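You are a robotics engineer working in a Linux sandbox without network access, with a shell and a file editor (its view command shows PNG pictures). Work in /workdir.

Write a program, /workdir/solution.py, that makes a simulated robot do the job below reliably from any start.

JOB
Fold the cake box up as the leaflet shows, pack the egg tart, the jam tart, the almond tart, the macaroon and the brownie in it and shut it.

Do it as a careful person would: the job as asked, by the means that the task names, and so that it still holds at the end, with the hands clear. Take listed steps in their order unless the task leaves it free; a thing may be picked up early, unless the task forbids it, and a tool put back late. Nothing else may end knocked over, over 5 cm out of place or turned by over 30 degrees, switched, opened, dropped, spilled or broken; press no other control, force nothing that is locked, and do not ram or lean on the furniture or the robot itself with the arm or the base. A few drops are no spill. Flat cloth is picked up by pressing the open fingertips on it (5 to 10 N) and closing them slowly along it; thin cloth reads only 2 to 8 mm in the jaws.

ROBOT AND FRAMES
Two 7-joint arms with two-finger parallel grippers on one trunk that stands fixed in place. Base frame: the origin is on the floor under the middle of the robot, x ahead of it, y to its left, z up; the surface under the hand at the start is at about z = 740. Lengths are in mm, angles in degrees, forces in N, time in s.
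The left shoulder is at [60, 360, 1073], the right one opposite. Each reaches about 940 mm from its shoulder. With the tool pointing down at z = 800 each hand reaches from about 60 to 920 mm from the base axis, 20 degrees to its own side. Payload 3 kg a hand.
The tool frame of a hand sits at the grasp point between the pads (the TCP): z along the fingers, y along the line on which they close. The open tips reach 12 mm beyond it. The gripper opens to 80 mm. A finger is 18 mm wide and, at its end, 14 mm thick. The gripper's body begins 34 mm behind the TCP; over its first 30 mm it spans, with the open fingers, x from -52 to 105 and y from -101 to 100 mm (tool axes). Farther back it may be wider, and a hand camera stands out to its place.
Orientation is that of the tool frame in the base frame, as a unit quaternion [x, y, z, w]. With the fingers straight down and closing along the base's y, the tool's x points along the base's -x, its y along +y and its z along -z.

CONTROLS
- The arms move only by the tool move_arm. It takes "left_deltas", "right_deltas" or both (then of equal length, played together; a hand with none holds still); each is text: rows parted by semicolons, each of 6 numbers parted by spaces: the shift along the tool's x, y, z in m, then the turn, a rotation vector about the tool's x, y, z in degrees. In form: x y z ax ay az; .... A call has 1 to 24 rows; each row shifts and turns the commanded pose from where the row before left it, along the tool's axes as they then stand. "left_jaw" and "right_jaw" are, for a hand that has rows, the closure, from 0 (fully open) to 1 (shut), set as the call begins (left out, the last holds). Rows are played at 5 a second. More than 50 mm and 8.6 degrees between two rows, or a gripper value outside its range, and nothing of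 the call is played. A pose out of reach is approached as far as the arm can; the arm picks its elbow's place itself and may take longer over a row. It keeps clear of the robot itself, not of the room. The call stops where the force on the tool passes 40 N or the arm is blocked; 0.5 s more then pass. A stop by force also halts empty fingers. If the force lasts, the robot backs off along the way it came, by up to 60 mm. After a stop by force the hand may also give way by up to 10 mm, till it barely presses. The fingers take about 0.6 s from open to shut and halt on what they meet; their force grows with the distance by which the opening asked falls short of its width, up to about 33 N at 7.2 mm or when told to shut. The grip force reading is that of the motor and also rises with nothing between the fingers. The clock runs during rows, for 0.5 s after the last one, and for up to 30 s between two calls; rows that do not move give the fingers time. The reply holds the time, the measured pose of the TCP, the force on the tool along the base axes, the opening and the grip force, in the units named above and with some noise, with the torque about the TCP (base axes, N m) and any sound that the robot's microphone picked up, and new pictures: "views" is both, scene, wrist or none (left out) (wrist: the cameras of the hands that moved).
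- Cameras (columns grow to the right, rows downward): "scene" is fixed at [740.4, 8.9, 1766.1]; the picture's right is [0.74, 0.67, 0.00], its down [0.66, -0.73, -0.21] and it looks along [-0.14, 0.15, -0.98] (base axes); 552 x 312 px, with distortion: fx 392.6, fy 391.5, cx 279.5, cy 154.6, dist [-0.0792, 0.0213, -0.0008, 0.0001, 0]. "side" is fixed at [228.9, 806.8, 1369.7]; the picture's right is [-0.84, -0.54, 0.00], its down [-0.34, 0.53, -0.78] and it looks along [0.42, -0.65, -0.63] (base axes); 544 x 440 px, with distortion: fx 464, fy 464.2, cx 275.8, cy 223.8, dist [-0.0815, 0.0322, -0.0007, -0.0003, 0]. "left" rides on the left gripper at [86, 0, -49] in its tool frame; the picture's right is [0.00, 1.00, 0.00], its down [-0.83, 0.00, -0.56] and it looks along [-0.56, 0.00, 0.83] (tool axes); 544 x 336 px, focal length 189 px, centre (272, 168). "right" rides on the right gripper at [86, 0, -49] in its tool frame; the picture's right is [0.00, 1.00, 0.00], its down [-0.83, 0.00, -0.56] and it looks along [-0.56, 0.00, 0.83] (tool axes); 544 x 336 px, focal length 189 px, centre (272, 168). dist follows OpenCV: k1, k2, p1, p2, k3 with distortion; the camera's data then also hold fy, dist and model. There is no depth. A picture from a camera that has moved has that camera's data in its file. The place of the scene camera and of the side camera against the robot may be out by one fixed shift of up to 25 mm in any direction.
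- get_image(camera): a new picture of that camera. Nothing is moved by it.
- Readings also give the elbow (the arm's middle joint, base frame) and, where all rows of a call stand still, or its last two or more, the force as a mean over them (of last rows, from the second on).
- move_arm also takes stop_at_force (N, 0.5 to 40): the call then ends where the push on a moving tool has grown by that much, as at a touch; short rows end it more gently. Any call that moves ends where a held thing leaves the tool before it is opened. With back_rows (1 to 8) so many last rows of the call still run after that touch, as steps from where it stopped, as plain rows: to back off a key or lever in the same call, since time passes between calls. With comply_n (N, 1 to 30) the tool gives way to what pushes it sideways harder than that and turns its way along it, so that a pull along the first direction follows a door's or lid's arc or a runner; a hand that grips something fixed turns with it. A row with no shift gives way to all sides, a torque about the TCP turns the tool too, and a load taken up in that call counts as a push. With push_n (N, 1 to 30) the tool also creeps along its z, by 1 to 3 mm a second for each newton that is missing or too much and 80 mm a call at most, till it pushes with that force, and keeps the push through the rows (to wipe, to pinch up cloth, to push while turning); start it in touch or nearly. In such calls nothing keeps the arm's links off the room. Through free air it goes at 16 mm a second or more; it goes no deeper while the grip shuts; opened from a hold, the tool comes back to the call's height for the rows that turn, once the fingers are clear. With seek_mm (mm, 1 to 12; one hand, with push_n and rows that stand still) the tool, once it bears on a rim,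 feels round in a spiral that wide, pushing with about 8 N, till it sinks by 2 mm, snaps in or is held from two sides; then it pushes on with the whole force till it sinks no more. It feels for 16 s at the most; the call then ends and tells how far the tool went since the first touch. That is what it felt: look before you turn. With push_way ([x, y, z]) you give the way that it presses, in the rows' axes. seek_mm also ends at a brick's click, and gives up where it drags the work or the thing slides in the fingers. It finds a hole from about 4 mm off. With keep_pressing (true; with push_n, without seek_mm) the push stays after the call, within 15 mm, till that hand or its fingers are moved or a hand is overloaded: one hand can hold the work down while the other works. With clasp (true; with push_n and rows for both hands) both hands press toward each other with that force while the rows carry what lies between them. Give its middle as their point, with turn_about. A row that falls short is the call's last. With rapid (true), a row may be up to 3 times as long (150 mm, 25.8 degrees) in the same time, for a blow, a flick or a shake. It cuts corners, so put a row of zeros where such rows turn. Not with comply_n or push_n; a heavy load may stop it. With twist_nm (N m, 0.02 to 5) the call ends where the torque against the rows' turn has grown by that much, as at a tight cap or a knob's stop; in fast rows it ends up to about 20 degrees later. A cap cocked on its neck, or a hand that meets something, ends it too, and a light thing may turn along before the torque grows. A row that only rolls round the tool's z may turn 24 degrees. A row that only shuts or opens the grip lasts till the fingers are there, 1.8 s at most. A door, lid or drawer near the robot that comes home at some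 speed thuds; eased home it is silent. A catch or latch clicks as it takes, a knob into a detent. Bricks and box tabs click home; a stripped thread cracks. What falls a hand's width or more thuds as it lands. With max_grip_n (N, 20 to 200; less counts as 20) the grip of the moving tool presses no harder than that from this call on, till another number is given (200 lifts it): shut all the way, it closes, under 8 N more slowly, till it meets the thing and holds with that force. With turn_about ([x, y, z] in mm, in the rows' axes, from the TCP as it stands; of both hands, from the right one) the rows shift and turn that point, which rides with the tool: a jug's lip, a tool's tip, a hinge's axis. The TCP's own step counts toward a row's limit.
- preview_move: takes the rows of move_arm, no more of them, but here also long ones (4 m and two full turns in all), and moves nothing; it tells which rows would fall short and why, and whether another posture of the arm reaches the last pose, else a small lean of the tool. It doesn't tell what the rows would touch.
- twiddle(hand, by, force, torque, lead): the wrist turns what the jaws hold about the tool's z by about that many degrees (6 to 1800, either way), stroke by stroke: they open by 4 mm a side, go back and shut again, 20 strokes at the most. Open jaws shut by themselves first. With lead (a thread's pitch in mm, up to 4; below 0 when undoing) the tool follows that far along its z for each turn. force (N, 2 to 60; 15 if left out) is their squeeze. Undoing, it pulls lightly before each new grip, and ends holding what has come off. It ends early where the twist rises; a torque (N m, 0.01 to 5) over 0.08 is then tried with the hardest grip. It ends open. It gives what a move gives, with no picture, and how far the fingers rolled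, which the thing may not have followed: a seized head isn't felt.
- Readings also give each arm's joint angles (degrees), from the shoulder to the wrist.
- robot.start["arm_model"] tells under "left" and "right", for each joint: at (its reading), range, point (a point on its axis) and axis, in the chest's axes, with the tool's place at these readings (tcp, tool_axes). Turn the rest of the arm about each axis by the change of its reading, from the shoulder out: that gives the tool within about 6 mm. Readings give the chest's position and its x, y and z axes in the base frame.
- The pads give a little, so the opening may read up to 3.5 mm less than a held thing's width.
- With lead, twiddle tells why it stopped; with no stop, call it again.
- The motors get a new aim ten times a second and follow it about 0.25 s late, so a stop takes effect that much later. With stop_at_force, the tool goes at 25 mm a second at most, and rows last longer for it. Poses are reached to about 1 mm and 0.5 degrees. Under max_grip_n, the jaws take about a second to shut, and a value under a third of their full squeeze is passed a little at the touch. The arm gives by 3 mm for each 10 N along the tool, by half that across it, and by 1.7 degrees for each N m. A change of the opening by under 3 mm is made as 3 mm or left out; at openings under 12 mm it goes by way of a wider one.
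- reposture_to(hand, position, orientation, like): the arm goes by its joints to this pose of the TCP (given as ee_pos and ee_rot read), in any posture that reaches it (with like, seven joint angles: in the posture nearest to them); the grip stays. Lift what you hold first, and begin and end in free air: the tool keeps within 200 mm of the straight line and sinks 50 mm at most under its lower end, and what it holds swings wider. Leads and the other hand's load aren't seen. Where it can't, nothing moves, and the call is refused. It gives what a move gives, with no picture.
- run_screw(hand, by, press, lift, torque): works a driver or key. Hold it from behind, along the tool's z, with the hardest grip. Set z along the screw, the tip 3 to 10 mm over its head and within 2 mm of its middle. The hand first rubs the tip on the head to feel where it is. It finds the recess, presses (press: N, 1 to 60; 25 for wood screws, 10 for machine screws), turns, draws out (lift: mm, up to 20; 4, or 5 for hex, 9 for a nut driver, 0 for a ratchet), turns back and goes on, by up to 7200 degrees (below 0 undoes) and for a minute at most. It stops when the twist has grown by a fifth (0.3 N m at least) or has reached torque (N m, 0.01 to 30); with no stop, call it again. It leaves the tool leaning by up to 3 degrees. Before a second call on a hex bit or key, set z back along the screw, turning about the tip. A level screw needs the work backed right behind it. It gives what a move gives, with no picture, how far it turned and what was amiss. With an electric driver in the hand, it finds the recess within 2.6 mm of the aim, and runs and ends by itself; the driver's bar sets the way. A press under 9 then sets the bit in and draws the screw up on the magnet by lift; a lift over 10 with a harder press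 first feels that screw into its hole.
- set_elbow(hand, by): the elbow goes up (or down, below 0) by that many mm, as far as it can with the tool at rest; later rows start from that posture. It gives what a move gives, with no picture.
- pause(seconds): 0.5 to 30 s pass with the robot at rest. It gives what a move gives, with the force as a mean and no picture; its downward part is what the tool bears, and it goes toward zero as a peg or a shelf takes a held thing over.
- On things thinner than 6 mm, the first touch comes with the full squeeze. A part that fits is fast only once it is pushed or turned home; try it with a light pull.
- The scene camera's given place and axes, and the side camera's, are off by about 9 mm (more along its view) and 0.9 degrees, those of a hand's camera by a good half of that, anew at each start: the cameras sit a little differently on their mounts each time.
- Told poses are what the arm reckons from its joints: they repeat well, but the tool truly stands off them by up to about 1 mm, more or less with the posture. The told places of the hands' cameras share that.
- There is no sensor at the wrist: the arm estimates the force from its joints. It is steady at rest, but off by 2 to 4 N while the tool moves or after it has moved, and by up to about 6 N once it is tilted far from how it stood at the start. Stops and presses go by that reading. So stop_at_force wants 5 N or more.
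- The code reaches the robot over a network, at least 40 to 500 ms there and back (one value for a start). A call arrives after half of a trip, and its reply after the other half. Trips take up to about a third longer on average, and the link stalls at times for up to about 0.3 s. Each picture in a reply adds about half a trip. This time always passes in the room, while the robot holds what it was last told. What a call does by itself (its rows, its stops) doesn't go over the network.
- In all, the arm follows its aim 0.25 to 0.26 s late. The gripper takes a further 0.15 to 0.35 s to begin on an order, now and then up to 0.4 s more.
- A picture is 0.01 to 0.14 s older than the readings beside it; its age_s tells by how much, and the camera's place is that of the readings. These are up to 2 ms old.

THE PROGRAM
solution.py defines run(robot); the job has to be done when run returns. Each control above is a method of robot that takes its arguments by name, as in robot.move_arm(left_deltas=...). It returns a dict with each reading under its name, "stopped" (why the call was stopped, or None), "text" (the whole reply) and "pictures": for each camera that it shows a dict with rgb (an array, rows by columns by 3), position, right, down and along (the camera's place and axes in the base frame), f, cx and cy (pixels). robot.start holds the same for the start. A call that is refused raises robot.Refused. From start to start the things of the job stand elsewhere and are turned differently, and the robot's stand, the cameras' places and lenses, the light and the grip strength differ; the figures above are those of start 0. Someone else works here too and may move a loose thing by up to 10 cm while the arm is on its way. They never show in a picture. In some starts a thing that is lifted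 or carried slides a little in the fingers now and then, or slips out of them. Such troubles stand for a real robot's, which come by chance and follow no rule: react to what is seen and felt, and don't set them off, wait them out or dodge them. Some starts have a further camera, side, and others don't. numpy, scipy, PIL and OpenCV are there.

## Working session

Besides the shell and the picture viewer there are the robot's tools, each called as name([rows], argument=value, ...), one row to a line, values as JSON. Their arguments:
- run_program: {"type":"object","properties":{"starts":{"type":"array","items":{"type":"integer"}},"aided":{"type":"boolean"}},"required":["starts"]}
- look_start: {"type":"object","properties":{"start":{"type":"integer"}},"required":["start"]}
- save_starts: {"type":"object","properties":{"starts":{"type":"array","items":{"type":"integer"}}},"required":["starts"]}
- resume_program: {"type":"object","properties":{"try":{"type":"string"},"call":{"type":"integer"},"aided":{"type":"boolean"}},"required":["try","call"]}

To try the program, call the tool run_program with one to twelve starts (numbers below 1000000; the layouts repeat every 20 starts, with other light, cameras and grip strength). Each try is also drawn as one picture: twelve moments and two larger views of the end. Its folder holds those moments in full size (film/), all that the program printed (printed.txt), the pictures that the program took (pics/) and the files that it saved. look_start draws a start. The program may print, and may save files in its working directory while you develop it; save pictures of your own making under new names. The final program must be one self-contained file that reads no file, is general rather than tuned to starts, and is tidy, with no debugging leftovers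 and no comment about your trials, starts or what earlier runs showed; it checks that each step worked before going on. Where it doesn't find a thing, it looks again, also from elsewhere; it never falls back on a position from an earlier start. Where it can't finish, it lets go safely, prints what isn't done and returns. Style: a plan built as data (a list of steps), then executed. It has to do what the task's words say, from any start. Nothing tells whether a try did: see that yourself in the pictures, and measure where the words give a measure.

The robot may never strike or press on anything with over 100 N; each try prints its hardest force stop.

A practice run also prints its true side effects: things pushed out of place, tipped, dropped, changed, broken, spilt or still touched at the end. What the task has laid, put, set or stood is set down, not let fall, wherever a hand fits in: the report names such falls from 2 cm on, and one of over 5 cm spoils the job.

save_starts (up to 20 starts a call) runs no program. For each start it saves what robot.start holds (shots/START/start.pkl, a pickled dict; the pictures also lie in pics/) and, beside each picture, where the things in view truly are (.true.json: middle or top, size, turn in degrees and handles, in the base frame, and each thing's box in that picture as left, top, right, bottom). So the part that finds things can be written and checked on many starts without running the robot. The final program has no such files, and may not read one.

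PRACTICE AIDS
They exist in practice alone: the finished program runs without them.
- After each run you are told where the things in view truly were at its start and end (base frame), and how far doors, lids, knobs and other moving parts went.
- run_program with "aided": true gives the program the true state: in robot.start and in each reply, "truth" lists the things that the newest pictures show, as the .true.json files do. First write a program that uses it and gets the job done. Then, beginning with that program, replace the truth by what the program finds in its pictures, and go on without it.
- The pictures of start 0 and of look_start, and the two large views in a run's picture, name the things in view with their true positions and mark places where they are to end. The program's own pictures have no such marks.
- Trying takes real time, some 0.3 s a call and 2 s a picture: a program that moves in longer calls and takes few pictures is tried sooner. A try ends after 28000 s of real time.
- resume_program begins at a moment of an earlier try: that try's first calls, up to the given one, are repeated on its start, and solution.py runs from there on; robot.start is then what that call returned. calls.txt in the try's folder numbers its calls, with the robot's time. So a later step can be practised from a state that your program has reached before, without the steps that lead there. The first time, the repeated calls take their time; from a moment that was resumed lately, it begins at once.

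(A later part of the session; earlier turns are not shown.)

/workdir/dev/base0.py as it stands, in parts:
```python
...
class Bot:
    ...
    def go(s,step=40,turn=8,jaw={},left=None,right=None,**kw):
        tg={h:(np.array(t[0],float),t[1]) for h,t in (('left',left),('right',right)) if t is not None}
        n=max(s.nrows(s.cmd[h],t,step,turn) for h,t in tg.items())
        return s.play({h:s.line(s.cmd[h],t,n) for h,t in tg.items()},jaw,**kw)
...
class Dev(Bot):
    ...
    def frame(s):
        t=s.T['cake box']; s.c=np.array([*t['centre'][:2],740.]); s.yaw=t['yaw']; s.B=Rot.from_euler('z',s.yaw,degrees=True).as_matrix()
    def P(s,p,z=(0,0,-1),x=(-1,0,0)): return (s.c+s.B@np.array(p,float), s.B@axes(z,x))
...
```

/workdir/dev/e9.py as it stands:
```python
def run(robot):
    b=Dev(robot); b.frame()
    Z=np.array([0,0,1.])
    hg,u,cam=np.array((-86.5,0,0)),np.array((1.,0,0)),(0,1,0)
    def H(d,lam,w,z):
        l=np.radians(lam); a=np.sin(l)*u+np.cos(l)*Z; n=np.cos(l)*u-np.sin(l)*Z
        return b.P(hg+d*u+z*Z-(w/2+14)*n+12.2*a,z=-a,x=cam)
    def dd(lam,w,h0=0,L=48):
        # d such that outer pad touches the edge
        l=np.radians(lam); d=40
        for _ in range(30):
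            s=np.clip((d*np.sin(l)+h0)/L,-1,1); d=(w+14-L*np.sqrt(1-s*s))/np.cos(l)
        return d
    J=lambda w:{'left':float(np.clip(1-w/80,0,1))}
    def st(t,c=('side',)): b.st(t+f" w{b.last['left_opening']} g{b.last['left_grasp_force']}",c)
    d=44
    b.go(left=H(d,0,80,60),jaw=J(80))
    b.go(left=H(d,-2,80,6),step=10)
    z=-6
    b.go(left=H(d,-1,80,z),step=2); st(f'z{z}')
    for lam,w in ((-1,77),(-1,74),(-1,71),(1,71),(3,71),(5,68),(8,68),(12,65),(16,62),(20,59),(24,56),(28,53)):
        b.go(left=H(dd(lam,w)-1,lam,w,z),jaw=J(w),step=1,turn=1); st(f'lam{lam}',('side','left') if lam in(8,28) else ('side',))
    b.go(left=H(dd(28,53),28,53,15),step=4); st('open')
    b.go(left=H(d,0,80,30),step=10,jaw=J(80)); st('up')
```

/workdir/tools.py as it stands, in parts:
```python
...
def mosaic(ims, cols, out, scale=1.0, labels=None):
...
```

run_program(starts=[10], aided=true)

```text
start 10: the program ran to its end; ended at 37 s after 34 calls; force stops 0; side effects: none; picture: runs/016_start10/film.png
truly, at the start (base frame, mm): cake box middle [660.0, 58.0, 741.0], turned 0.0 degrees; egg tart middle [615.0, -188.0, 761.0], turned -90.0 degrees; cake box inside top [660.0, 60.0, 743.0], turned 0.0 degrees; jam tart middle [615.0, -272.0, 761.0], turned -86.0 degrees; almond tart middle [700.0, -188.0, 761.0], turned -82.0 degrees; macaroon middle [700.0, -272.0, 762.0], turned -78.0 degrees; brownie middle [785.0, -230.0, 761.0], turned -74.0 degrees; brown pastry board middle [700.0, -230.0, 745.0], turned -90.0 degrees; cake box back wall middle [661.0, 174.0, 741.0], turned to -0.0 degrees (shut 90.0, open 0.0); cake box left back ear middle [551.0, 175.0, 741.0], turned to 0.0 degrees (shut 90.0, open 0.0); cake box lid middle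 [662.0, 285.0, 741.0], turned to 0.0 degrees (shut 90.0, open 0.0); cake box right back ear middle [772.0, 173.0, 741.0], turned to 0.0 degrees (shut 90.0, open 0.0); cake box left lid wing middle [561.0, 289.0, 741.0], turned to 0.0 degrees (shut 90.0, open 0.0); red napkin middle [668.0, -627.0, 768.0], its own corners [[647.0, -597.0, 741.0], [666.0, -751.0, 741.0], [764.0, -563.0, 767.0], [682.0, -478.0, 749.0]], 21% lying open; cake box left side middle [550.0, 59.0, 741.0], turned to 0.0 degrees (shut 90.0, open 0.0); cake box right lid wing middle [763.0, 287.0, 741.0], turned to 0.0 degrees (shut 90.0, open 0.0)
truly, at the end (base frame, mm): cake box middle [653.0, 59.0, 741.0], turned -1.0 degrees; egg tart middle [615.0, -188.0, 761.0], turned -90.0 degrees; cake box inside top [653.0, 60.0, 743.0], turned -1.0 degrees; jam tart middle [615.0, -272.0, 761.0], turned -86.0 degrees; almond tart middle [700.0, -188.0, 761.0], turned -82.0 degrees; macaroon middle [700.0, -272.0, 762.0], turned -78.0 degrees; brownie middle [785.0, -230.0, 761.0], turned -74.0 degrees; cake box left side middle [543.0, 60.0, 742.0], turned to 0.0 degrees (shut 90.0, open 0.0); cake box left front ear middle [541.0, -57.0, 742.0], turned to 0.0 degrees (shut 90.0, open 0.0); cake box left back ear middle [544.0, 175.0, 742.0], turned to 0.0 degrees (shut 90.0, open 0.0); cake box front wall middle [652.0, -57.0, 742.0], turned to 0.0 degrees (shut 90.0, open 0.0); cake box back wall middle [655.0, 174.0, 742.0], turned to 0.0 degrees (shut 90.0, open 0.0); cake box wall top middle [651.0, -85.0, 742.0], turned to -0.0 degrees (shut 90.0, open 0.0); cake box inner wall middle [651.0, -112.0, 742.0], turned to -0.0 degrees (shut 90.0, open 0.0); cake box right side middle [764.0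, 57.0, 742.0], turned to 0.0 degrees (shut 90.0, open 0.0); cake box right front ear middle [762.0, -60.0, 742.0], turned to 0.1 degrees (shut 90.0, open 0.0)
truly, parts that move: cake box back wall turns from 90 (shut) to 0 (open) degrees: -0 at the start, -0 to -0 on the way, 0 at the end; cake box left back ear turns from 90 (shut) to 0 (open) degrees: 0 at the start, 0 to 0 on the way, 0 at the end; cake box lid turns from 90 (shut) to 0 (open) degrees: 0 at the start, 0 to 0 on the way, 0 at the end; cake box right back ear turns from 90 (shut) to 0 (open) degrees: 0 at the start, 0 to 0 on the way, 0 at the end; cake box left lid wing turns from 90 (shut) to 0 (open) degrees: 0 at the start, 0 to 0 on the way, 0 at the end; cake box left side turns from 90 (shut) to 0 (open) degrees: 0 at the start, 0 to 12.5 on the way, 0 at the end; cake box right lid wing turns from 90 (shut) to 0 (open) degrees: 0 at the start, 0 to 0 on the way, 0 at the end; cake box left front ear turns from 90 (shut) to 0 (open) degrees: -0 at the start, -0 to -0 on the way, 0 at the end
z-6 w79.8 g0.0 | [660.0, 58.0, 741.0] 0.0 0  |  e[ 0.1 -0.4  8.5][-0.2 -0.6 -0. ] l[-96.6  -0.4  13.8] F[-4.8  3.2 17.8]
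lam-1 w77.7 g3.3 | [660.0, 58.0, 741.0] -1.0 0  |  e[ 1.1 -0.7  8.5][-0.1 -0.7  0.2] l[-96.1  -0.7  13.8] F[-3.1  3.  17.2]
lam-1 w75.9 g9.6 | [660.0, 58.0, 741.0] -1.0 0  |  e[ 1.9 -0.7  8.5][-0.2 -0.7 -0. ] l[-96.8  -0.7  13.8] F[-2.9  1.  18.5]
lam-1 w72.6 g6.7 | [661.0, 58.0, 741.0] 0.0 0  |  e[ 2.6 -0.8  8.4][ 0.  -0.8 -0.2] l[-97.6  -0.8  13.7] F[ 1.   2.7 15.2]
lam1 w72.3 g7.2 | [661.0, 58.0, 741.0] 0.0 0 LS=2 |  e[ 2.5 -1.   7.5][-0.1 -1.4 -0.2] l[-97.3  -1.   14.6] F[ 0.4 -0.3 13.7]
lam3 w72.3 g6.6 | [661.0, 58.0, 741.0] 0.0 0 LS=5 |  e[ 2.4 -0.9  7.3][-0.1 -1.5 -0.2] l[-96.8  -0.9  16.1] F[ 0.9  1.6 11.6]
lam5 w70.2 g8.9 | [661.0, 58.0, 741.0] 0.0 0 LS=8 |  e[ 3.1 -1.   7.1][-0.1 -1.5 -0.1] l[-96.9  -1.   17.4] F[ 2.2 -0.4 11.1]
lam8 w69.9 g7.2 | [661.0, 58.0, 741.0] 0.0 0 LS=12 |  e[ 2.7 -0.8  6.5][-0.1 -1.6 -0.2] l[-96.1  -0.8  19.3] F[-0.1  0.2  8.8]
lam12 w64.8 g0.0 | [663.0, 58.0, 741.0] 0.0 0  |  e[ 2.6 -1.   6.6][-0.  -1.4 -0.2] l[-95.7  -1.   22.2] F[ 0.4  0.6 12.6]
lam16 w61.8 g0.4 | [662.0, 58.0, 741.0] 0.0 0  |  e[ 3.6 -0.9  6.8][-0.1 -1.3 -0.1] l[-93.9  -0.9  24.9] F[ 2.4  0.  10.8]
lam20 w58.8 g0.0 | [660.0, 58.0, 741.0] 0.0 0  |  e[ 3.9 -0.8  6.9][-0.4 -1.4 -0.1] l[-92.7  -0.8  27.2] F[ 3.8 -1.  10.5]
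lam24 w55.8 g0.1 | [658.0, 58.0, 741.0] -1.0 0  |  e[ 4.1 -0.7  7.1][-0.  -1.3 -0.1] l[-91.5  -0.7  29.3] F[ 4.5  0.2 11.8]
lam28 w52.5 g0.1 | [656.0, 59.0, 741.0] -1.0 0  |  e[ 4.2 -0.5  7. ][-0.1 -1.3  0. ] l[-90.4  -0.5  30.8] F[ 4.5  0.3 11.6]
open w52.8 g0.2 | [653.0, 59.0, 741.0] -1.0 0  |  e[-0.3 -0.1  0.4][ 0.  -0.2  0. ] l[-93.9  -0.1  45.2] F[ 0.3  1.4 -2.1]
up w79.8 g0.1 | [653.0, 59.0, 741.0] -1.0 0  |  e[-0.3 -0.3  1. ][-0.3  0.   0.2] l[-96.8  -0.3  43.2] F[-0.1  0.4  0.2]
```

```bash
cd /workdir; python3 - <<'E'
s=open('/workdir/dev/e9.py').read()
s=s.replace("z=-6\n","z=-9\n").replace("dd(lam,w)-1,lam,w,z)","dd(lam,w)+1,lam,w,z-min(2,max(0,lam)*0.4))")
s=s.replace("((-1,77),(-1,74),(-1,71),(1,71),(3,71),(5,68),(8,68),(12,65),(16,62),(20,59),(24,56),(28,53))","((-1,76),(-1,73),(2,73),(5,70),(8,70),(11,67),(14,67),(17,64),(20,61),(24,58),(28,55))")
s=s.replace("dd(28,53),28,53","dd(28,55),28,55")
open('/workdir/dev/e9.py','w').write(s)
E
cat dev/base0.py dev/e9.py > solution.py
```

```text
(no output)
```

run_program(starts=[10], aided=true)

```text
start 10: the program ran to its end; ended at 36 s after 32 calls; force stops 1, the hardest at 88 N; side effects: none; picture: runs/017_start10/film.png
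truly, at the start (base frame, mm): cake box middle [660.0, 58.0, 741.0], turned 0.0 degrees; egg tart middle [615.0, -188.0, 761.0], turned -90.0 degrees; cake box inside top [660.0, 60.0, 743.0], turned 0.0 degrees; jam tart middle [615.0, -272.0, 761.0], turned -86.0 degrees; almond tart middle [700.0, -188.0, 761.0], turned -82.0 degrees; macaroon middle [700.0, -272.0, 762.0], turned -78.0 degrees; brownie middle [785.0, -230.0, 761.0], turned -74.0 degrees; brown pastry board middle [700.0, -230.0, 745.0], turned -90.0 degrees; cake box back wall middle [661.0, 174.0, 741.0], turned to -0.0 degrees (shut 90.0, open 0.0); cake box left back ear middle [551.0, 175.0, 741.0], turned to 0.0 degrees (shut 90.0, open 0.0); cake box lid middle [662.0, 285.0, 741.0], turned to 0.0 degrees (shut 90.0, open 0.0); cake box right back ear middle [772.0, 173.0, 741.0], turned to 0.0 degrees (shut 90.0, open 0.0); cake box left lid wing middle [561.0, 289.0, 741.0], turned to 0.0 degrees (shut 90.0, open 0.0); red napkin middle [668.0, -627.0, 768.0], its own corners [[647.0, -597.0, 741.0], [666.0, -751.0, 741.0], [764.0, -563.0, 767.0], [682.0, -478.0, 749.0]], 21% lying open; cake box left side middle [550.0, 59.0, 741.0], turned to 0.0 degrees (shut 90.0, open 0.0); cake box right lid wing middle [763.0, 287.0, 741.0], turned to 0.0 degrees (shut 90.0, open 0.0)
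truly, at the end (base frame, mm): cake box middle [681.0, 60.0, 742.0], turned 2.0 degrees; egg tart middle [615.0, -188.0, 761.0], turned -90.0 degrees; cake box inside top [681.0, 62.0, 743.0], turned 2.0 degrees; jam tart middle [615.0, -272.0, 761.0], turned -86.0 degrees; almond tart middle [700.0, -188.0, 761.0], turned -82.0 degrees; macaroon middle [700.0, -272.0, 762.0], turned -78.0 degrees; brownie middle [785.0, -230.0, 761.0], turned -74.0 degrees; cake box left side middle [570.0, 55.0, 742.0], turned to 0.0 degrees (shut 90.0, open 0.0); cake box left back ear middle [566.0, 170.0, 742.0], turned to 0.0 degrees (shut 90.0, open 0.0); cake box left front ear middle [575.0, -62.0, 742.0], turned to 0.1 degrees (shut 90.0, open 0.0); cake box back wall middle [676.0, 176.0, 741.0], turned to -0.0 degrees (shut 90.0, open 0.0); cake box front wall middle [686.0, -56.0, 742.0], turned to 0.2 degrees (shut 90.0, open 0.0); cake box wall top middle [687.0, -83.0, 742.0], turned to 0.0 degrees (shut 90.0, open 0.0); cake box inner wall middle [688.0, -110.0, 742.0], turned to -0.0 degrees (shut 90.0, open 0.0); cake box left lid wing middle [570.0, 285.0, 742.0], turned to 0.0 degrees (shut 90.0, open 0.0); cake box right side middle [791.0, 65.0, 742.0], turned to 0.1 degrees (shut 90.0, open 0.0)
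truly, parts that move: cake box back wall turns from 90 (shut) to 0 (open) degrees: -0 at the start, -0 to -0 on the way, -0 at the end; cake box left back ear turns from 90 (shut) to 0 (open) degrees: 0 at the start, 0 to 0 on the way, 0 at the end; cake box lid turns from 90 (shut) to 0 (open) degrees: 0 at the start, 0 to 0 on the way, 0 at the end; cake box right back ear turns from 90 (shut) to 0 (open) degrees: 0 at the start, 0 to 0 on the way, 0 at the end; cake box left lid wing turns from 90 (shut) to 0 (open) degrees: 0 at the start, 0 to 0 on the way, 0 at the end; cake box left side turns from 90 (shut) to 0 (open) degrees: 0 at the start, 0 to 11.8 on the way, 0 at the end; cake box right lid wing turns from 90 (shut) to 0 (open) degrees: 0 at the start, 0 to 0 on the way, 0 at the end; cake box left front ear turns from 90 (shut) to 0 (open) degrees: -0 at the start, -0 to 0.1 on the way, 0.1 at the end
z-9 w79.8 g0.0 | [661.0, 58.0, 741.0] 0.0 0  |  e[ 0.2 -0.5 11.4][-0.  -0.6  0. ] l[-96.5  -0.5  13.7] F[-8.2  5.2 27.4]
lam-1 w77.1 g4.9 | [661.0, 58.0, 741.0] 0.0 0  |  e[ 0.7 -1.1 11.5][-0.2 -0.6  0.2] l[-95.   -1.1  13.8] F[-7.7  2.8 26.3]
lam-1 w76.2 g11.8 | [661.0, 58.0, 741.0] 0.0 0  |  e[ 1.9 -1.2 11.5][ 0.1 -0.7  0.2] l[-95.3  -1.2  13.8] F[-5.6  3.6 25.9]
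lam2 w75.9 g11.2 | [661.0, 58.0, 741.0] 0.0 0 LS=2 |  e[ 1.5 -1.3 10.7][-0.4 -2.1  0.1] l[-95.   -1.3  14.9] F[-4.2  1.8 21.3]
lam5 w74.7 g20.8 | [661.0, 58.0, 741.0] 0.0 0 LS=7 |  e[ 2.4 -1.3 11.6][-0.3 -2.2  0. ] l[-94.6  -1.3  17. ] F[-5.3  2.7 22.4]
lam8 w74.4 g19.0 | [661.0, 58.0, 741.0] 0.0 0 LS=12 |  e[ 2.1 -1.5 10.8][-0.2 -2.5  0. ] l[-93.6  -1.5  18.7] F[-5.9  2.4 22.3]
STOP stopped in row 2 (left hand): the force on the tool passed its limit at 88 N (the readings
lam11 w73.5 g0.1 | [694.0, 60.0, 741.0] 3.0 0  |  e[0. 0. 0.][0. 0. 0.] l[-94.3  -2.2  19.1] F[-0.8 -2.4  3.2]
lam14 w66.0 g0.1 | [692.0, 59.0, 741.0] 3.0 0  |  e[ 4.1 -1.7 10.4][-0.3 -1.7  0. ] l[-89.8  -1.7  22.7] F[-3.8  1.9 21.3]
lam17 w62.4 g0.0 | [692.0, 59.0, 741.0] 3.0 0  |  e[ 6.3 -1.4 10.1][-0.4 -1.8  0.1] l[-87.3  -1.4  24.2] F[ 1.6  1.4 19.7]
lam20 w62.4 g0.1 | [692.0, 59.0, 741.0] 3.0 0  |  e[ 6.9 -1.6 10.5][-0.3 -2.  -0. ] l[-86.3  -1.6  26.2] F[ 2.5 -0.2 21.2]
lam24 w58.2 g0.0 | [691.0, 59.0, 741.0] 3.0 0  |  e[ 8.4 -1.5 10.9][-0.2 -1.9  0.1] l[-83.7  -1.5  28.5] F[ 7.5  0.6 19.3]
lam28 w54.9 g0.1 | [689.0, 59.0, 741.0] 3.0 0  |  e[ 8.7 -1.2 10.7][-0.4 -1.9 -0.2] l[-82.2  -1.2  30. ] F[ 7.3 -1.8 18.8]
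open w55.2 g0.1 | [681.0, 60.0, 742.0] 2.0 0  |  e[1.5 0.7 0.2][-0.1  0.3 -0.2] l[-90.4   0.7  45.5] F[ 0.3  1.5 -1.4]
up w80.1 g0.2 | [681.0, 60.0, 742.0] 2.0 0  |  e[1.2 0.2 0.2][-0.2  0.3  0. ] l[-95.3   0.2  42.4] F[1. 0. 0.]
```

```bash
cd /workdir; cat > dev/e9.py <<'E'
def run(robot):
    b=Dev(robot); b.frame()
    Z=np.array([0,0,1.])
    hg,u,cam=np.array((-86.5,0,0)),np.array((1.,0,0)),(0,1,0)
    def H(d,lam,w,z):
        l=np.radians(lam); a=np.sin(l)*u+np.cos(l)*Z; n=np.cos(l)*u-np.sin(l)*Z
        return b.P(hg+d*u+z*Z-(w/2+14)*n+12.2*a,z=-a,x=cam)
    J=lambda w:{'left':float(np.clip(1-w/80,0,1))}
    def st(t,c=('side',)): b.st(t+f" w{b.last['left_opening']} g{b.last['left_grasp_force']}",c)
    d=43
    b.go(left=H(d,0,80,60),jaw=J(80))
    for wc,z in ((73,-8),(71.5,-9)):
        b.frame()
        b.go(left=H(d,-2,80,6),step=10,jaw=J(80))
        b.go(left=H(d,-1,80,z),step=2)
        b.go(left=H(d-1.5,-1,76,z),jaw=J(wc)); b.last=robot.pause(seconds=0.5); st('sq')
        for lam in (8,10,12,14,17,20):
            b.go(left=H(d-1.5,lam,76-lam*lam/110,z-1),step=1,turn=1); st(f'lam{lam}')
            if b.T['cake box left side']['now']<3: break
        b.go(left=H(d-1.5,lam,76,30),step=4); st('up')
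E
cat dev/base0.py dev/e9.py > solution.py
```

```text
(no output)
```

run_program(starts=[10], aided=true)

```text
start 10: the program ran to its end; ended at 33 s after 21 calls; force stops 0; side effects: none; picture: runs/018_start10/film.png
truly, at the start (base frame, mm): cake box middle [660.0, 58.0, 741.0], turned 0.0 degrees; egg tart middle [615.0, -188.0, 761.0], turned -90.0 degrees; cake box inside top [660.0, 60.0, 743.0], turned 0.0 degrees; jam tart middle [615.0, -272.0, 761.0], turned -86.0 degrees; almond tart middle [700.0, -188.0, 761.0], turned -82.0 degrees; macaroon middle [700.0, -272.0, 762.0], turned -78.0 degrees; brownie middle [785.0, -230.0, 761.0], turned -74.0 degrees; brown pastry board middle [700.0, -230.0, 745.0], turned -90.0 degrees; cake box back wall middle [661.0, 174.0, 741.0], turned to -0.0 degrees (shut 90.0, open 0.0); cake box left back ear middle [551.0, 175.0, 741.0], turned to 0.0 degrees (shut 90.0, open 0.0); cake box lid middle [662.0, 285.0, 741.0], turned to 0.0 degrees (shut 90.0, open 0.0); cake box right back ear middle [772.0, 173.0, 741.0], turned to 0.0 degrees (shut 90.0, open 0.0); cake box left lid wing middle [561.0, 289.0, 741.0], turned to 0.0 degrees (shut 90.0, open 0.0); red napkin middle [668.0, -627.0, 768.0], its own corners [[647.0, -597.0, 741.0], [666.0, -751.0, 741.0], [764.0, -563.0, 767.0], [682.0, -478.0, 749.0]], 21% lying open; cake box left side middle [550.0, 59.0, 741.0], turned to 0.0 degrees (shut 90.0, open 0.0); cake box right lid wing middle [763.0, 287.0, 741.0], turned to 0.0 degrees (shut 90.0, open 0.0)
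truly, at the end (base frame, mm): cake box middle [664.0, 58.0, 741.0], turned 0.0 degrees; egg tart middle [615.0, -188.0, 761.0], turned -90.0 degrees; cake box inside top [664.0, 60.0, 743.0], turned 0.0 degrees; jam tart middle [615.0, -272.0, 761.0], turned -86.0 degrees; almond tart middle [700.0, -188.0, 761.0], turned -82.0 degrees; macaroon middle [700.0, -272.0, 762.0], turned -78.0 degrees; brownie middle [785.0, -230.0, 761.0], turned -74.0 degrees; cake box left side middle [553.0, 59.0, 742.0], turned to 0.0 degrees (shut 90.0, open 0.0); cake box left back ear middle [554.0, 174.0, 742.0], turned to 0.1 degrees (shut 90.0, open 0.0); cake box left front ear middle [552.0, -58.0, 742.0], turned to 0.1 degrees (shut 90.0, open 0.0); cake box front wall middle [663.0, -57.0, 742.0], turned to 0.0 degrees (shut 90.0, open 0.0); cake box back wall middle [664.0, 174.0, 741.0], turned to 0.0 degrees (shut 90.0, open 0.0); cake box wall top middle [663.0, -85.0, 742.0], turned to -0.0 degrees (shut 90.0, open 0.0); cake box inner wall middle [663.0, -112.0, 742.0], turned to -0.0 degrees (shut 90.0, open 0.0); cake box right side middle [774.0, 58.0, 742.0], turned to 0.0 degrees (shut 90.0, open 0.0); cake box left lid wing middle [564.0, 288.0, 742.0], turned to 0.0 degrees (shut 90.0, open 0.0)
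truly, parts that move: cake box back wall turns from 90 (shut) to 0 (open) degrees: -0 at the start, -0 to 0.1 on the way, 0 at the end; cake box left back ear turns from 90 (shut) to 0 (open) degrees: 0 at the start, 0 to 0.1 on the way, 0.1 at the end; cake box lid turns from 90 (shut) to 0 (open) degrees: 0 at the start, 0 to 0 on the way, 0 at the end; cake box right back ear turns from 90 (shut) to 0 (open) degrees: 0 at the start, 0 to 0 on the way, 0 at the end; cake box left lid wing turns from 90 (shut) to 0 (open) degrees: 0 at the start, 0 to 0 on the way, 0 at the end; cake box left side turns from 90 (shut) to 0 (open) degrees: 0 at the start, 0 to 11 on the way, 0 at the end; cake box right lid wing turns from 90 (shut) to 0 (open) degrees: 0 at the start, 0 to 0 on the way, 0 at the end; cake box left front ear turns from 90 (shut) to 0 (open) degrees: -0 at the start, -0 to 0.1 on the way, 0.1 at the end
sq w75.9 g12.7 | [660.0, 58.0, 741.0] 0.0 0  |  e[ 0.8 -1.  10.4][-0.2 -0.7  0.2] l[-96.4  -1.   13.7] F[-6.7  5.1 23.2]
lam8 w72.6 g0.0 | [664.0, 57.0, 741.0] 0.0 0  |  e[ 3.2 -1.8  9.1][-0.4 -1.6  0.2] l[-91.3  -1.8  19.4] F[-0.3 -0.5 16.1]
up w72.9 g0.1 | [662.0, 58.0, 742.0] 0.0 0  |  e[0.2 0.1 0.3][-0.1  0.   0.2] l[-94.6   0.1  49.6] F[0.2 0.3 0.2]
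sq w73.2 g8.2 | [664.0, 58.0, 741.0] 0.0 0  |  e[ 1.6 -1.2 11.3][ 0.1 -0.7  0.2] l[-95.6  -1.2  13.6] F[-6.9  3.  26.5]
lam8 w72.3 g3.4 | [666.0, 57.0, 741.0] 0.0 0 LS=11 |  e[ 2.  -1.9  9.5][-0.1 -2.4  0.3] l[-92.5  -1.9  18.8] F[-5.7  0.1 19.3]
lam10 w70.8 g0.0 | [666.0, 57.0, 741.0] 0.0 0  |  e[ 2.7 -1.9  9.4][ 0.  -2.1  0.1] l[-90.9  -1.9  20.4] F[-4.9  1.5 20.4]
up w71.4 g0.1 | [664.0, 58.0, 741.0] 0.0 0  |  e[ 0.4 -0.1  0.1][ 0.2 -0.3  0.1] l[-93.7  -0.1  51.1] F[-0.9 -0.4  0.3]
```

```bash
cd /workdir
cat > dev/e11.py <<'E'
def run(robot):
    b=Dev(robot); b.frame()
    Z=np.array([0,0,1.])
    hg,u,cam=np.array((-86.5,0,0)),np.array((1.,0,0)),(0,1,0)
    def H(d,lam,w,z):
        l=np.radians(lam); a=np.sin(l)*u+np.cos(l)*Z; n=np.cos(l)*u-np.sin(l)*Z
        return b.P(hg+(d+(14 if lam>0 else 0))*u+z*Z-(w/2+(14 if lam>0 else 0))*n+12.2*a,z=-a,x=cam)
    J=lambda w:{'left':float(np.clip(1-w/80,0,1))}
    def st(t,c=('side',)): b.st(t+f" w{b.last['left_opening']} g{b.last['left_grasp_force']}",c)
    b.go(left=b.P((0,65,60),x=cam),jaw=J(0)); b.go(left=b.P((0,65,18),x=cam)); b.go(left=b.P((0,65,10),x=cam),step=2)
    b.go(left=b.P((-75,65+35,10),x=cam),step=8); b.go(left=b.P((-75,100,60),x=cam)); st('drag'); b.frame()
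    d=28; beta=22; z=-4
    b.go(left=H(d,-beta,80,50),jaw=J(80)); b.go(left=H(d,-beta,80,6),step=10); b.go(left=H(d,-beta,80,z),step=2); st('in',('side','left'))
    h0=(48+d)*np.sin(np.radians(beta))
    for lam in (-22,-17,-12,-6,0,6,12,18,24,28):
        l=np.radians(lam); e=14 if lam>0 else 0
        s=min(1,(h0+(d+e)*np.sin(l))/48); w=48*np.sqrt(1-s*s)+(d+e)*np.cos(l)-e
        b.go(left=H(d,lam,w,z),jaw=J(w-3),step=1.5,turn=1.5); st(f'lam{lam} th{lam+np.degrees(np.arcsin(s)):.0f} wc{w-3:.0f}',('side','left') if lam in(0,28) else ('side',))
E
cat dev/base0.py dev/e11.py > solution.py
```

```text
(no output)
```

run_program(starts=[10], aided=true)

```text
start 10: the program ran to its end; ended at 40 s after 33 calls; force stops 0; side effects: tart box is still touched; tart box left side is still touched; picture: runs/019_start10/film.png
truly, at the start (base frame, mm): cake box middle [660.0, 58.0, 741.0], turned 0.0 degrees; egg tart middle [615.0, -188.0, 761.0], turned -90.0 degrees; cake box inside top [660.0, 60.0, 743.0], turned 0.0 degrees; jam tart middle [615.0, -272.0, 761.0], turned -86.0 degrees; almond tart middle [700.0, -188.0, 761.0], turned -82.0 degrees; macaroon middle [700.0, -272.0, 762.0], turned -78.0 degrees; brownie middle [785.0, -230.0, 761.0], turned -74.0 degrees; brown pastry board middle [700.0, -230.0, 745.0], turned -90.0 degrees; cake box back wall middle [661.0, 174.0, 741.0], turned to -0.0 degrees (shut 90.0, open 0.0); cake box left back ear middle [551.0, 175.0, 741.0], turned to 0.0 degrees (shut 90.0, open 0.0); cake box lid middle [662.0, 285.0, 741.0], turned to 0.0 degrees (shut 90.0, open 0.0); cake box right back ear middle [772.0, 173.0, 741.0], turned to 0.0 degrees (shut 90.0, open 0.0); cake box left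 lid wing middle [561.0, 289.0, 741.0], turned to 0.0 degrees (shut 90.0, open 0.0); red napkin middle [668.0, -627.0, 768.0], its own corners [[647.0, -597.0, 741.0], [666.0, -751.0, 741.0], [764.0, -563.0, 767.0], [682.0, -478.0, 749.0]], 21% lying open; cake box left side middle [550.0, 59.0, 741.0], turned to 0.0 degrees (shut 90.0, open 0.0); cake box right lid wing middle [763.0, 287.0, 741.0], turned to 0.0 degrees (shut 90.0, open 0.0)
truly, at the end (base frame, mm): cake box middle [618.0, 93.0, 742.0], turned 1.0 degrees; egg tart middle [615.0, -188.0, 761.0], turned -90.0 degrees; cake box inside top [618.0, 94.0, 743.0], turned 1.0 degrees; jam tart middle [615.0, -272.0, 761.0], turned -86.0 degrees; almond tart middle [700.0, -188.0, 761.0], turned -82.0 degrees; macaroon middle [700.0, -272.0, 762.0], turned -78.0 degrees; brownie middle [785.0, -230.0, 761.0], turned -74.0 degrees; cake box left side middle [525.0, 90.0, 765.0], turned to 74.1 degrees (shut 90.0, open 0.0); cake box left back ear middle [523.0, 205.0, 765.0], turned to 0.5 degrees (shut 90.0, open 0.0); cake box left front ear middle [528.0, -27.0, 765.0], turned to 0.2 degrees (shut 90.0, open 0.0); cake box back wall middle [615.0, 208.0, 742.0], turned to -0.0 degrees (shut 90.0, open 0.0); cake box front wall middle [621.0, -23.0, 742.0], turned to 0.0 degrees (shut 90.0, open 0.0); cake box wall top middle [622.0, -50.0, 742.0], turned to 0.0 degrees (shut 90.0, open 0.0); cake box inner wall middle [623.0, -77.0, 742.0], turned to 0.0 degrees (shut 90.0, open 0.0); cake box right side middle [729.0, 95.0, 742.0], turned to 0.5 degrees (shut 90.0, open 0.0); cake box left lid wing middle [512.0, 319.0, 742.0], turned to 0.0 degrees (shut 90.0, open 0.0)
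truly, parts that move: cake box back wall turns from 90 (shut) to 0 (open) degrees: -0 at the start, -0.2 to -0 on the way, -0 at the end; cake box left back ear turns from 90 (shut) to 0 (open) degrees: 0 at the start, 0 to 0.5 on the way, 0.5 at the end; cake box lid turns from 90 (shut) to 0 (open) degrees: 0 at the start, 0 to 0 on the way, -0 at the end; cake box right back ear turns from 90 (shut) to 0 (open) degrees: 0 at the start, 0 to 0.3 on the way, 0.2 at the end; cake box left lid wing turns from 90 (shut) to 0 (open) degrees: 0 at the start, 0 to 0 on the way, 0 at the end; cake box left side turns from 90 (shut) to 0 (open) degrees: 0 at the start, -7.8 to 78.4 on the way, 74.1 at the end; cake box right lid wing turns from 90 (shut) to 0 (open) degrees: 0 at the start, 0 to 0 on the way, 0 at the end; cake box right side turns from 90 (shut) to 0 (open) degrees: 0 at the start, 0 to 0.5 on the way, 0.5 at the end
drag w0.0 g32.5 | [591.0, 90.0, 742.0] -1.0 0  |  e[ 0.7 -0.4  0. ][-0.1  0.1  0.2] l[-74.3  99.6  60. ] F[-0.2 -1.2  0.4]
in w79.8 g0.5 | [589.0, 90.0, 741.0] -1.0 0  |  e[1.2 0.1 5.8][-0.2 -1.   0.1] l[-98.9   0.1  -1.9] F[-3.3  1.5 14.8]
lam-22 th-0 wc67 w68.1 g1.1 | [587.0, 90.0, 741.0] -1.0 0  |  e[ 0.6 -0.6  6.3][-0.2 -1.2  0.2] l[-95.1  -0.6   0.4] F[-4.5  1.4 16. ]
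lam-17 th8 wc67 w68.1 g0.1 | [588.0, 89.0, 741.0] -1.0 0  |  e[ 1.3 -0.6  6.1][-0.2 -0.9 -0.1] l[-94.4  -0.6   3.5] F[-3.5  1.3 13.7]
lam-12 th16 wc67 w68.1 g0.7 | [588.0, 89.0, 741.0] 0.0 0 LS=6 |  e[ 1.3 -1.   5.8][-0.2 -1.2  0.2] l[-93.8  -1.    6.5] F[-4. -3. 12.]
lam-6 th26 wc65 w65.7 g2.7 | [588.0, 89.0, 741.0] -1.0 0 LS=18 |  e[ 1.7 -0.9  5.8][-0.3 -1.3  0.3] l[-92.1  -0.9  10.4] F[-1.7  1.1 11.3]
lam0 th36 wc64 w63.6 g3.3 | [588.0, 89.0, 741.0] -1.0 0 LS=30 |  e[ 1.7 -1.2  5.8][-0.1 -1.5  0.1] l[-90.1  -1.2  14. ] F[-1.7 -1.   9.8]
lam6 th49 wc60 w59.7 g0.1 | [588.0, 89.0, 741.0] -1.0 0 LS=43 |  e[ 1.6 -1.1  4.5][-0.2 -1.9 -0. ] l[-86.8  -1.1  17.4] F[-1.   0.5  8.1]
lam12 th63 wc54 w54.3 g0.1 | [589.0, 89.0, 741.0] -1.0 0 LS=59 |  e[ 1.1 -0.6  4.4][-0.3 -1.5 -0.3] l[-82.6  -0.6  21.2] F[-4.4 -0.2  8.8]
lam18 th78 wc47 w47.1 g0.0 | [590.0, 89.0, 741.0] -1.0 0 LS=76 |  e[ 1.3 -0.6  4.3][-0.  -1.2 -0.2] l[-76.6  -0.6  24. ] F[-4.9 -0.3  9.4]
lam24 th96 wc36 w35.7 g0.0 | [602.0, 91.0, 741.0] 0.0 0 LS=78 |  e[ 0.7 -0.5  4.2][-0.1 -1.  -0.1] l[-69.7  -0.5  25.1] F[-3.9  2.  11.8]
STOP stopped in row 6 (left hand): the held thing left the tool; the commanded pose is now the 
lam28 th118 wc20 w20.1 g1.3 | [618.0, 93.0, 742.0] 1.0 0 LS=74 |  e[0. 0. 0.][0. 0. 0.] l[-63.5  -0.7  24. ] F[0.5 0.3 0.8]
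```

```bash
cd /workdir; python3 - <<'E'
from tools import *
fs=sorted(glob.glob('runs/019_start10/pics/*_left.png'))[1:]
ss=sorted(glob.glob('runs/019_start10/pics/*_side.png'))
print(fs)
mosaic([cv2.imread(f) for f in fs]+[cv2.imread(ss[-3])[100:436]],2,'tmp/a.png',1.4)
E
```

```text
['runs/019_start10/pics/013_left.png', 'runs/019_start10/pics/026_left.png', 'runs/019_start10/pics/039_left.png']
```

View /workdir/tmp/a.png

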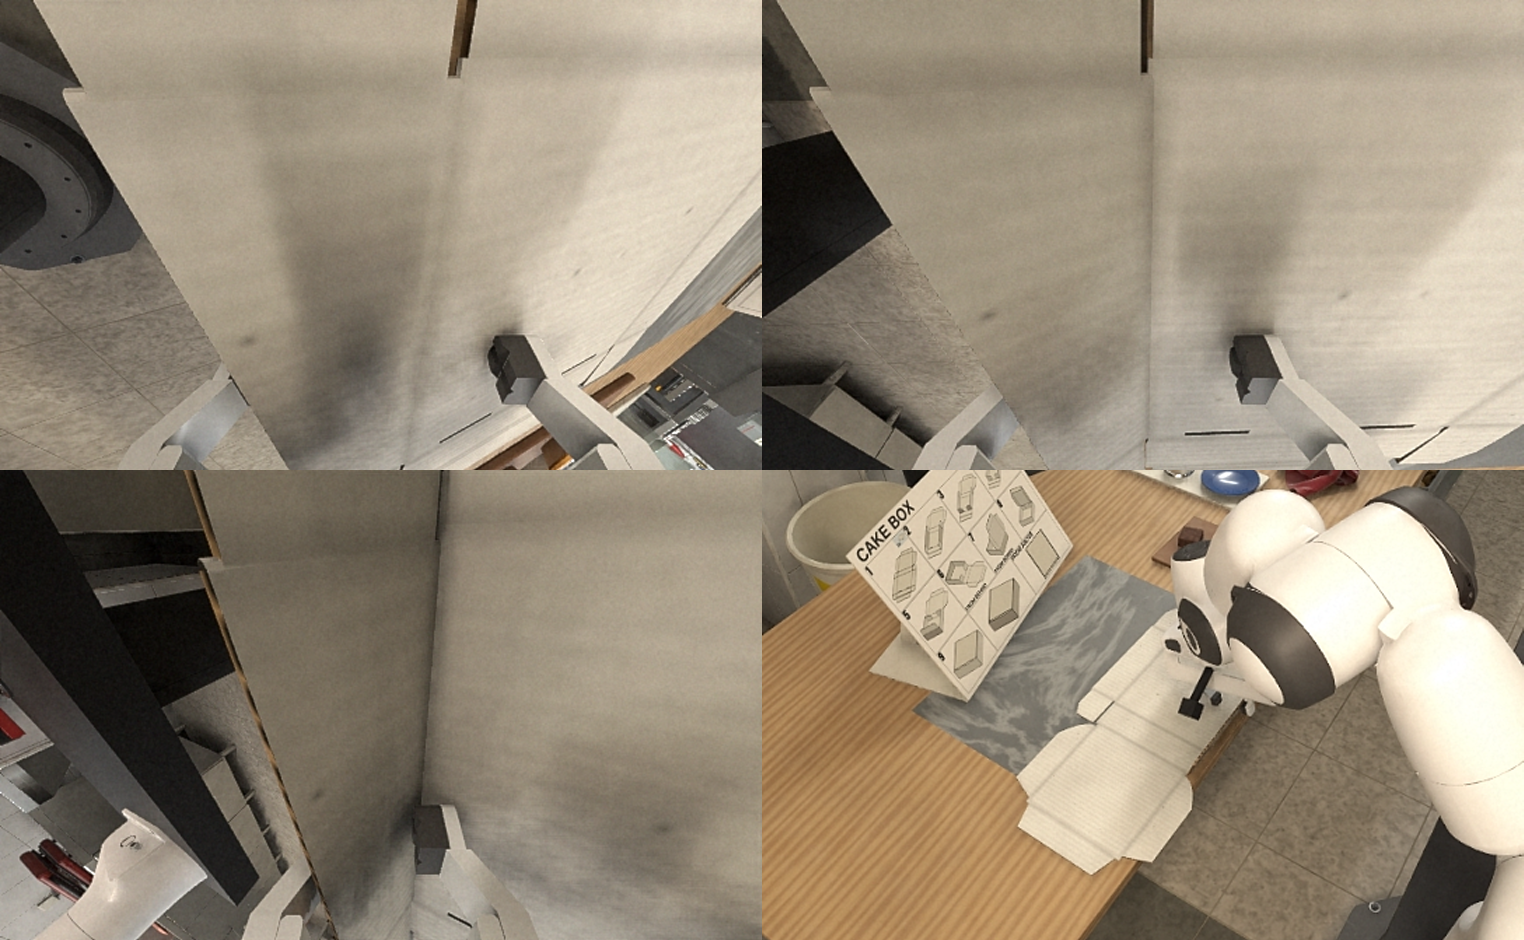

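```bash
cd /workdir; cat > dev/e11.py <<'E'
def run(robot):
    b=Dev(robot); b.frame()
    Z=np.array([0,0,1.])
    hg,u,cam=np.array((-86.5,0,0)),np.array((1.,0,0)),(0,1,0)
    def H(d,lam,w,z):
        l=np.radians(lam); a=np.sin(l)*u+np.cos(l)*Z; n=np.cos(l)*u-np.sin(l)*Z
        return b.P(hg+(d+(14 if lam>0 else 0))*u+z*Z-(w/2+(14 if lam>0 else 0))*n+12.2*a,z=-a,x=cam)
    J=lambda w:{'left':float(np.clip(1-w/80,0,1))}
    def st(t,c=('side',)): b.st(t+f" w{b.last['left_opening']:.0f} g{b.last['left_grasp_force']:.0f}",c)
    b.go(left=b.P((0,65,60),x=cam),jaw=J(0)); b.go(left=b.P((0,65,18),x=cam)); b.go(left=b.P((0,65,10),x=cam),step=2)
    b.go(left=b.P((-75,65+35,10),x=cam),step=8); b.go(left=b.P((-75,100,60),x=cam)); st('drag'); b.frame()
    d=35; beta=14; z=-7
    b.go(left=H(d-9,-beta,80,50),jaw=J(80)); b.go(left=H(d-9,-beta,80,6),step=10); b.go(left=H(d-4,-beta,80,5),step=10);  b.go(left=H(d-4,-beta,80,z),step=2); st('in')
    d-=2
    h0=20
    for th in (15,30,45,60,72,82,92,101,109,117,125,133,141,149,157):
        for lam in np.arange(-15,30.01,0.1):
            l=np.radians(lam); e=14 if lam>0 else 0
            if 48*np.sin(np.radians(min(th-lam,90)))-(d+e)*np.sin(l)<=h0: break
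        r=np.radians(th-lam)
        w=(48*np.cos(r) if th-lam<90 else (d+e)*np.sin(l)/np.tan(r))+(d+e)*np.cos(l)-e+1.5
        b.go(left=H(d,lam,w,z),jaw=J(w-2),step=2,turn=2); st(f'{th} l{lam:.0f}',('side','left') if th in(92,117,141,157) else ('side',))
    p,R=b.cmd['left']; b.go(left=(p+(0,0,12),R),step=3); st('eased'); b.go(left=(p+(-10,0,70),R),step=5,jaw=J(50)); st('up')
E
cat dev/base0.py dev/e11.py > solution.py
```

```text
(no output)
```

run_program(starts=[10], aided=true)

```text
start 10: the program ran to its end; ended at 55 s after 49 calls; force stops 1, the hardest at 50 N; side effects: none; picture: runs/020_start10/film.png
truly, at the start (base frame, mm): cake box middle [660.0, 58.0, 741.0], turned 0.0 degrees; egg tart middle [615.0, -188.0, 761.0], turned -90.0 degrees; cake box inside top [660.0, 60.0, 743.0], turned 0.0 degrees; jam tart middle [615.0, -272.0, 761.0], turned -86.0 degrees; almond tart middle [700.0, -188.0, 761.0], turned -82.0 degrees; macaroon middle [700.0, -272.0, 762.0], turned -78.0 degrees; brownie middle [785.0, -230.0, 761.0], turned -74.0 degrees; brown pastry board middle [700.0, -230.0, 745.0], turned -90.0 degrees; cake box back wall middle [661.0, 174.0, 741.0], turned to -0.0 degrees (shut 90.0, open 0.0); cake box left back ear middle [551.0, 175.0, 741.0], turned to 0.0 degrees (shut 90.0, open 0.0); cake box lid middle [662.0, 285.0, 741.0], turned to 0.0 degrees (shut 90.0, open 0.0); cake box right back ear middle [772.0, 173.0, 741.0], turned to 0.0 degrees (shut 90.0, open 0.0); cake box left lid wing middle [561.0, 289.0, 741.0], turned to 0.0 degrees (shut 90.0, open 0.0); red napkin middle [668.0, -627.0, 768.0], its own corners [[647.0, -597.0, 741.0], [666.0, -751.0, 741.0], [764.0, -563.0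, 767.0], [682.0, -478.0, 749.0]], 21% lying open; cake box left side middle [550.0, 59.0, 741.0], turned to 0.0 degrees (shut 90.0, open 0.0); cake box right lid wing middle [763.0, 287.0, 741.0], turned to 0.0 degrees (shut 90.0, open 0.0)
truly, at the end (base frame, mm): cake box middle [637.0, 91.0, 742.0], turned 1.0 degrees; egg tart middle [615.0, -188.0, 761.0], turned -90.0 degrees; cake box inside top [637.0, 92.0, 743.0], turned 1.0 degrees; jam tart middle [615.0, -272.0, 761.0], turned -86.0 degrees; almond tart middle [700.0, -188.0, 761.0], turned -82.0 degrees; macaroon middle [700.0, -272.0, 762.0], turned -78.0 degrees; brownie middle [785.0, -230.0, 761.0], turned -74.0 degrees; cake box left side middle [528.0, 89.0, 751.0], turned to 23.8 degrees (shut 90.0, open 0.0); cake box left back ear middle [527.0, 205.0, 751.0], turned to 0.0 degrees (shut 90.0, open 0.0); cake box left front ear middle [530.0, -28.0, 751.0], turned to -0.0 degrees (shut 90.0, open 0.0); cake box back wall middle [636.0, 206.0, 742.0], turned to 0.0 degrees (shut 90.0, open 0.0); cake box front wall middle [638.0, -25.0, 742.0], turned to 0.0 degrees (shut 90.0, open 0.0); cake box wall top middle [639.0, -53.0, 742.0], turned to -0.0 degrees (shut 90.0, open 0.0); cake box inner wall middle [639.0, -79.0, 742.0], turned to -0.0 degrees (shut 90.0, open 0.0); cake box right side middle [748.0, 92.0, 742.0], turned to 0.8 degrees (shut 90.0, open 0.0); cake box left lid wing middle [534.0, 319.0, 742.0], turned to 0.0 degrees (shut 90.0, open 0.0)
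truly, parts that move: cake box back wall turns from 90 (shut) to 0 (open) degrees: -0 at the start, -0 to 0.2 on the way, 0 at the end; cake box left back ear turns from 90 (shut) to 0 (open) degrees: 0 at the start, 0 to 0 on the way, 0 at the end; cake box lid turns from 90 (shut) to 0 (open) degrees: 0 at the start, 0 to 0 on the way, -0 at the end; cake box right back ear turns from 90 (shut) to 0 (open) degrees: 0 at the start, 0 to 0.1 on the way, 0.1 at the end; cake box left lid wing turns from 90 (shut) to 0 (open) degrees: 0 at the start, 0 to 0 on the way, 0 at the end; cake box left side turns from 90 (shut) to 0 (open) degrees: 0 at the start, 0 to 49.9 on the way, 23.8 at the end; cake box right lid wing turns from 90 (shut) to 0 (open) degrees: 0 at the start, 0 to 0 on the way, 0 at the end; cake box right side turns from 90 (shut) to 0 (open) degrees: 0 at the start, 0 to 0.8 on the way, 0.8 at the end
drag w0 g33 | [591.0, 90.0, 742.0] -1.0 0  |  e[ 0.6 -0.2  0.3][ 0.1 -0.2 -0.2] l[-74.4  99.8  60.3] F[ 0.3 -0.7  0. ]
in w80 g0 | [592.0, 90.0, 741.0] -1.0 0  |  e[ 1.4 -0.2  8.7][-0.3 -1.2  0.1] l[-95.9  -0.2   3.9] F[-5.6  2.4 17.9]
15 l-6 w79 g0 | [594.0, 89.0, 741.0] -1.0 0 LS=1 |  e[ 0.9 -0.7  8.4][-0.2 -1.6  0.1] l[-93.2  -0.7   9.7] F[-6.4 -0.2 17.2]
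30 l3 w76 g4 | [596.0, 89.0, 741.0] -1.0 0 LS=13 |  e[ 1.3 -1.6  8. ][-0.  -1.6  0.2] l[-90.1  -1.6  15.6] F[-6.7  0.9 15.7]
45 l10 w72 g4 | [599.0, 89.0, 741.0] -1.0 0 LS=23 |  e[ 0.7 -1.3  6.8][-0.  -2.   0.3] l[-86.6  -1.3  20.2] F[-5.7 -1.  13.9]
60 l16 w66 g6 | [602.0, 89.0, 741.0] -1.0 0 LS=36 |  e[ 0.9 -1.5  7.2][-0.2 -1.4  0.1] l[-80.9  -1.5  25.3] F[-6.9  1.2 14.5]
72 l21 w60 g2 | [607.0, 90.0, 741.0] -1.0 0 LS=42 |  e[ 0.5 -0.9  7.1][-0.1 -1.5 -0.1] l[-76.3  -0.9  27.8] F[-5.7 -0.4 14.9]
82 l25 w56 g3 | [611.0, 90.0, 741.0] -1.0 0 LS=48 |  e[ 0.5 -1.3  7.5][-0.1 -1.   0. ] l[-71.9  -1.3  29.6] F[-6.3  1.8 18.8]
92 l29 w50 g4 | [617.0, 91.0, 741.0] 0.0 0 LS=50 |  e[ 0.5 -0.8  7.8][-0.1 -0.8 -0.1] l[-67.4  -0.8  30.5] F[-8.1  1.8 18.7]
STOP stopped in row 2 (left hand): the force on the tool passed its limit at 50 N (the readings
101 l30 w47 g0 | [626.0, 91.0, 741.0] 0.0 0 LS=24 RS=1 |  e[0. 0. 0.][0. 0. 0.] l[-66.4  -1.3  31.5] F[-0.2  0.9 -1.1]
109 l30 w33 g0 | [627.0, 91.0, 741.0] 0.0 0 LS=24 RS=1 |  e[-0.4 -1.3  6.4][-0.4 -0.6 -0.3] l[-62.1  -1.3  26.3] F[-8.5  3.  19.5]
117 l30 w27 g0 | [628.0, 91.0, 741.0] 0.0 0 LS=24 RS=1 |  e[ 0.3 -1.1  7. ][-0.4 -0.3  0. ] l[-58.5  -1.1  25.2] F[-7.6  3.1 20.7]
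125 l30 w22 g0 | [628.0, 91.0, 741.0] 0.0 0 LS=24 RS=1 |  e[ 0.6 -1.4  7. ][-0.2 -0.3 -0. ] l[-56.3  -1.4  24.1] F[-7.8  2.9 21. ]
133 l30 w22 g0 | [628.0, 91.0, 741.0] 0.0 0 LS=24 RS=1 |  e[-0.5 -1.4  7.4][-0.2 -0.3 -0.2] l[-55.9  -1.4  23.7] F[-9.1  1.6 23.6]
141 l30 w15 g0 | [628.0, 91.0, 741.0] 0.0 0 LS=24 RS=1 |  e[ 0.6 -1.3  6.8][-0.1 -0.2 -0.3] l[-53.2  -1.3  22.2] F[-6.2  0.1 20.4]
149 l30 w12 g0 | [628.0, 91.0, 741.0] 0.0 0 LS=24 RS=1 |  e[ 0.  -1.4  6.7][-0.3 -0.3 -0.2] l[-52.1  -1.4  21.1] F[-6.5  1.  20. ]
157 l30 w8 g0 | [630.0, 91.0, 741.0] 0.0 0 LS=24 RS=1 |  e[ 1.8 -1.6  7.2][-0.3 -0.6  0.1] l[-48.3  -1.6  20.4] F[-3.5  0.  17.4]
eased w9 g0 | [630.0, 92.0, 742.0] 0.0 0 LS=24 RS=1 |  e[ 0.8  0.4 -0.7][-0.1 -0.1  0.2] l[-49.3   0.4  24.5] F[ 1.3  0.5 -1.2]
up w50 g0 | [637.0, 91.0, 742.0] 1.0 0 LS=24 RS=1 |  e[1.1 0.9 0. ][-0.1 -0.1  0.2] l[-58.9   0.8  83.2] F[ 1.1  1.3 -0.8]
```

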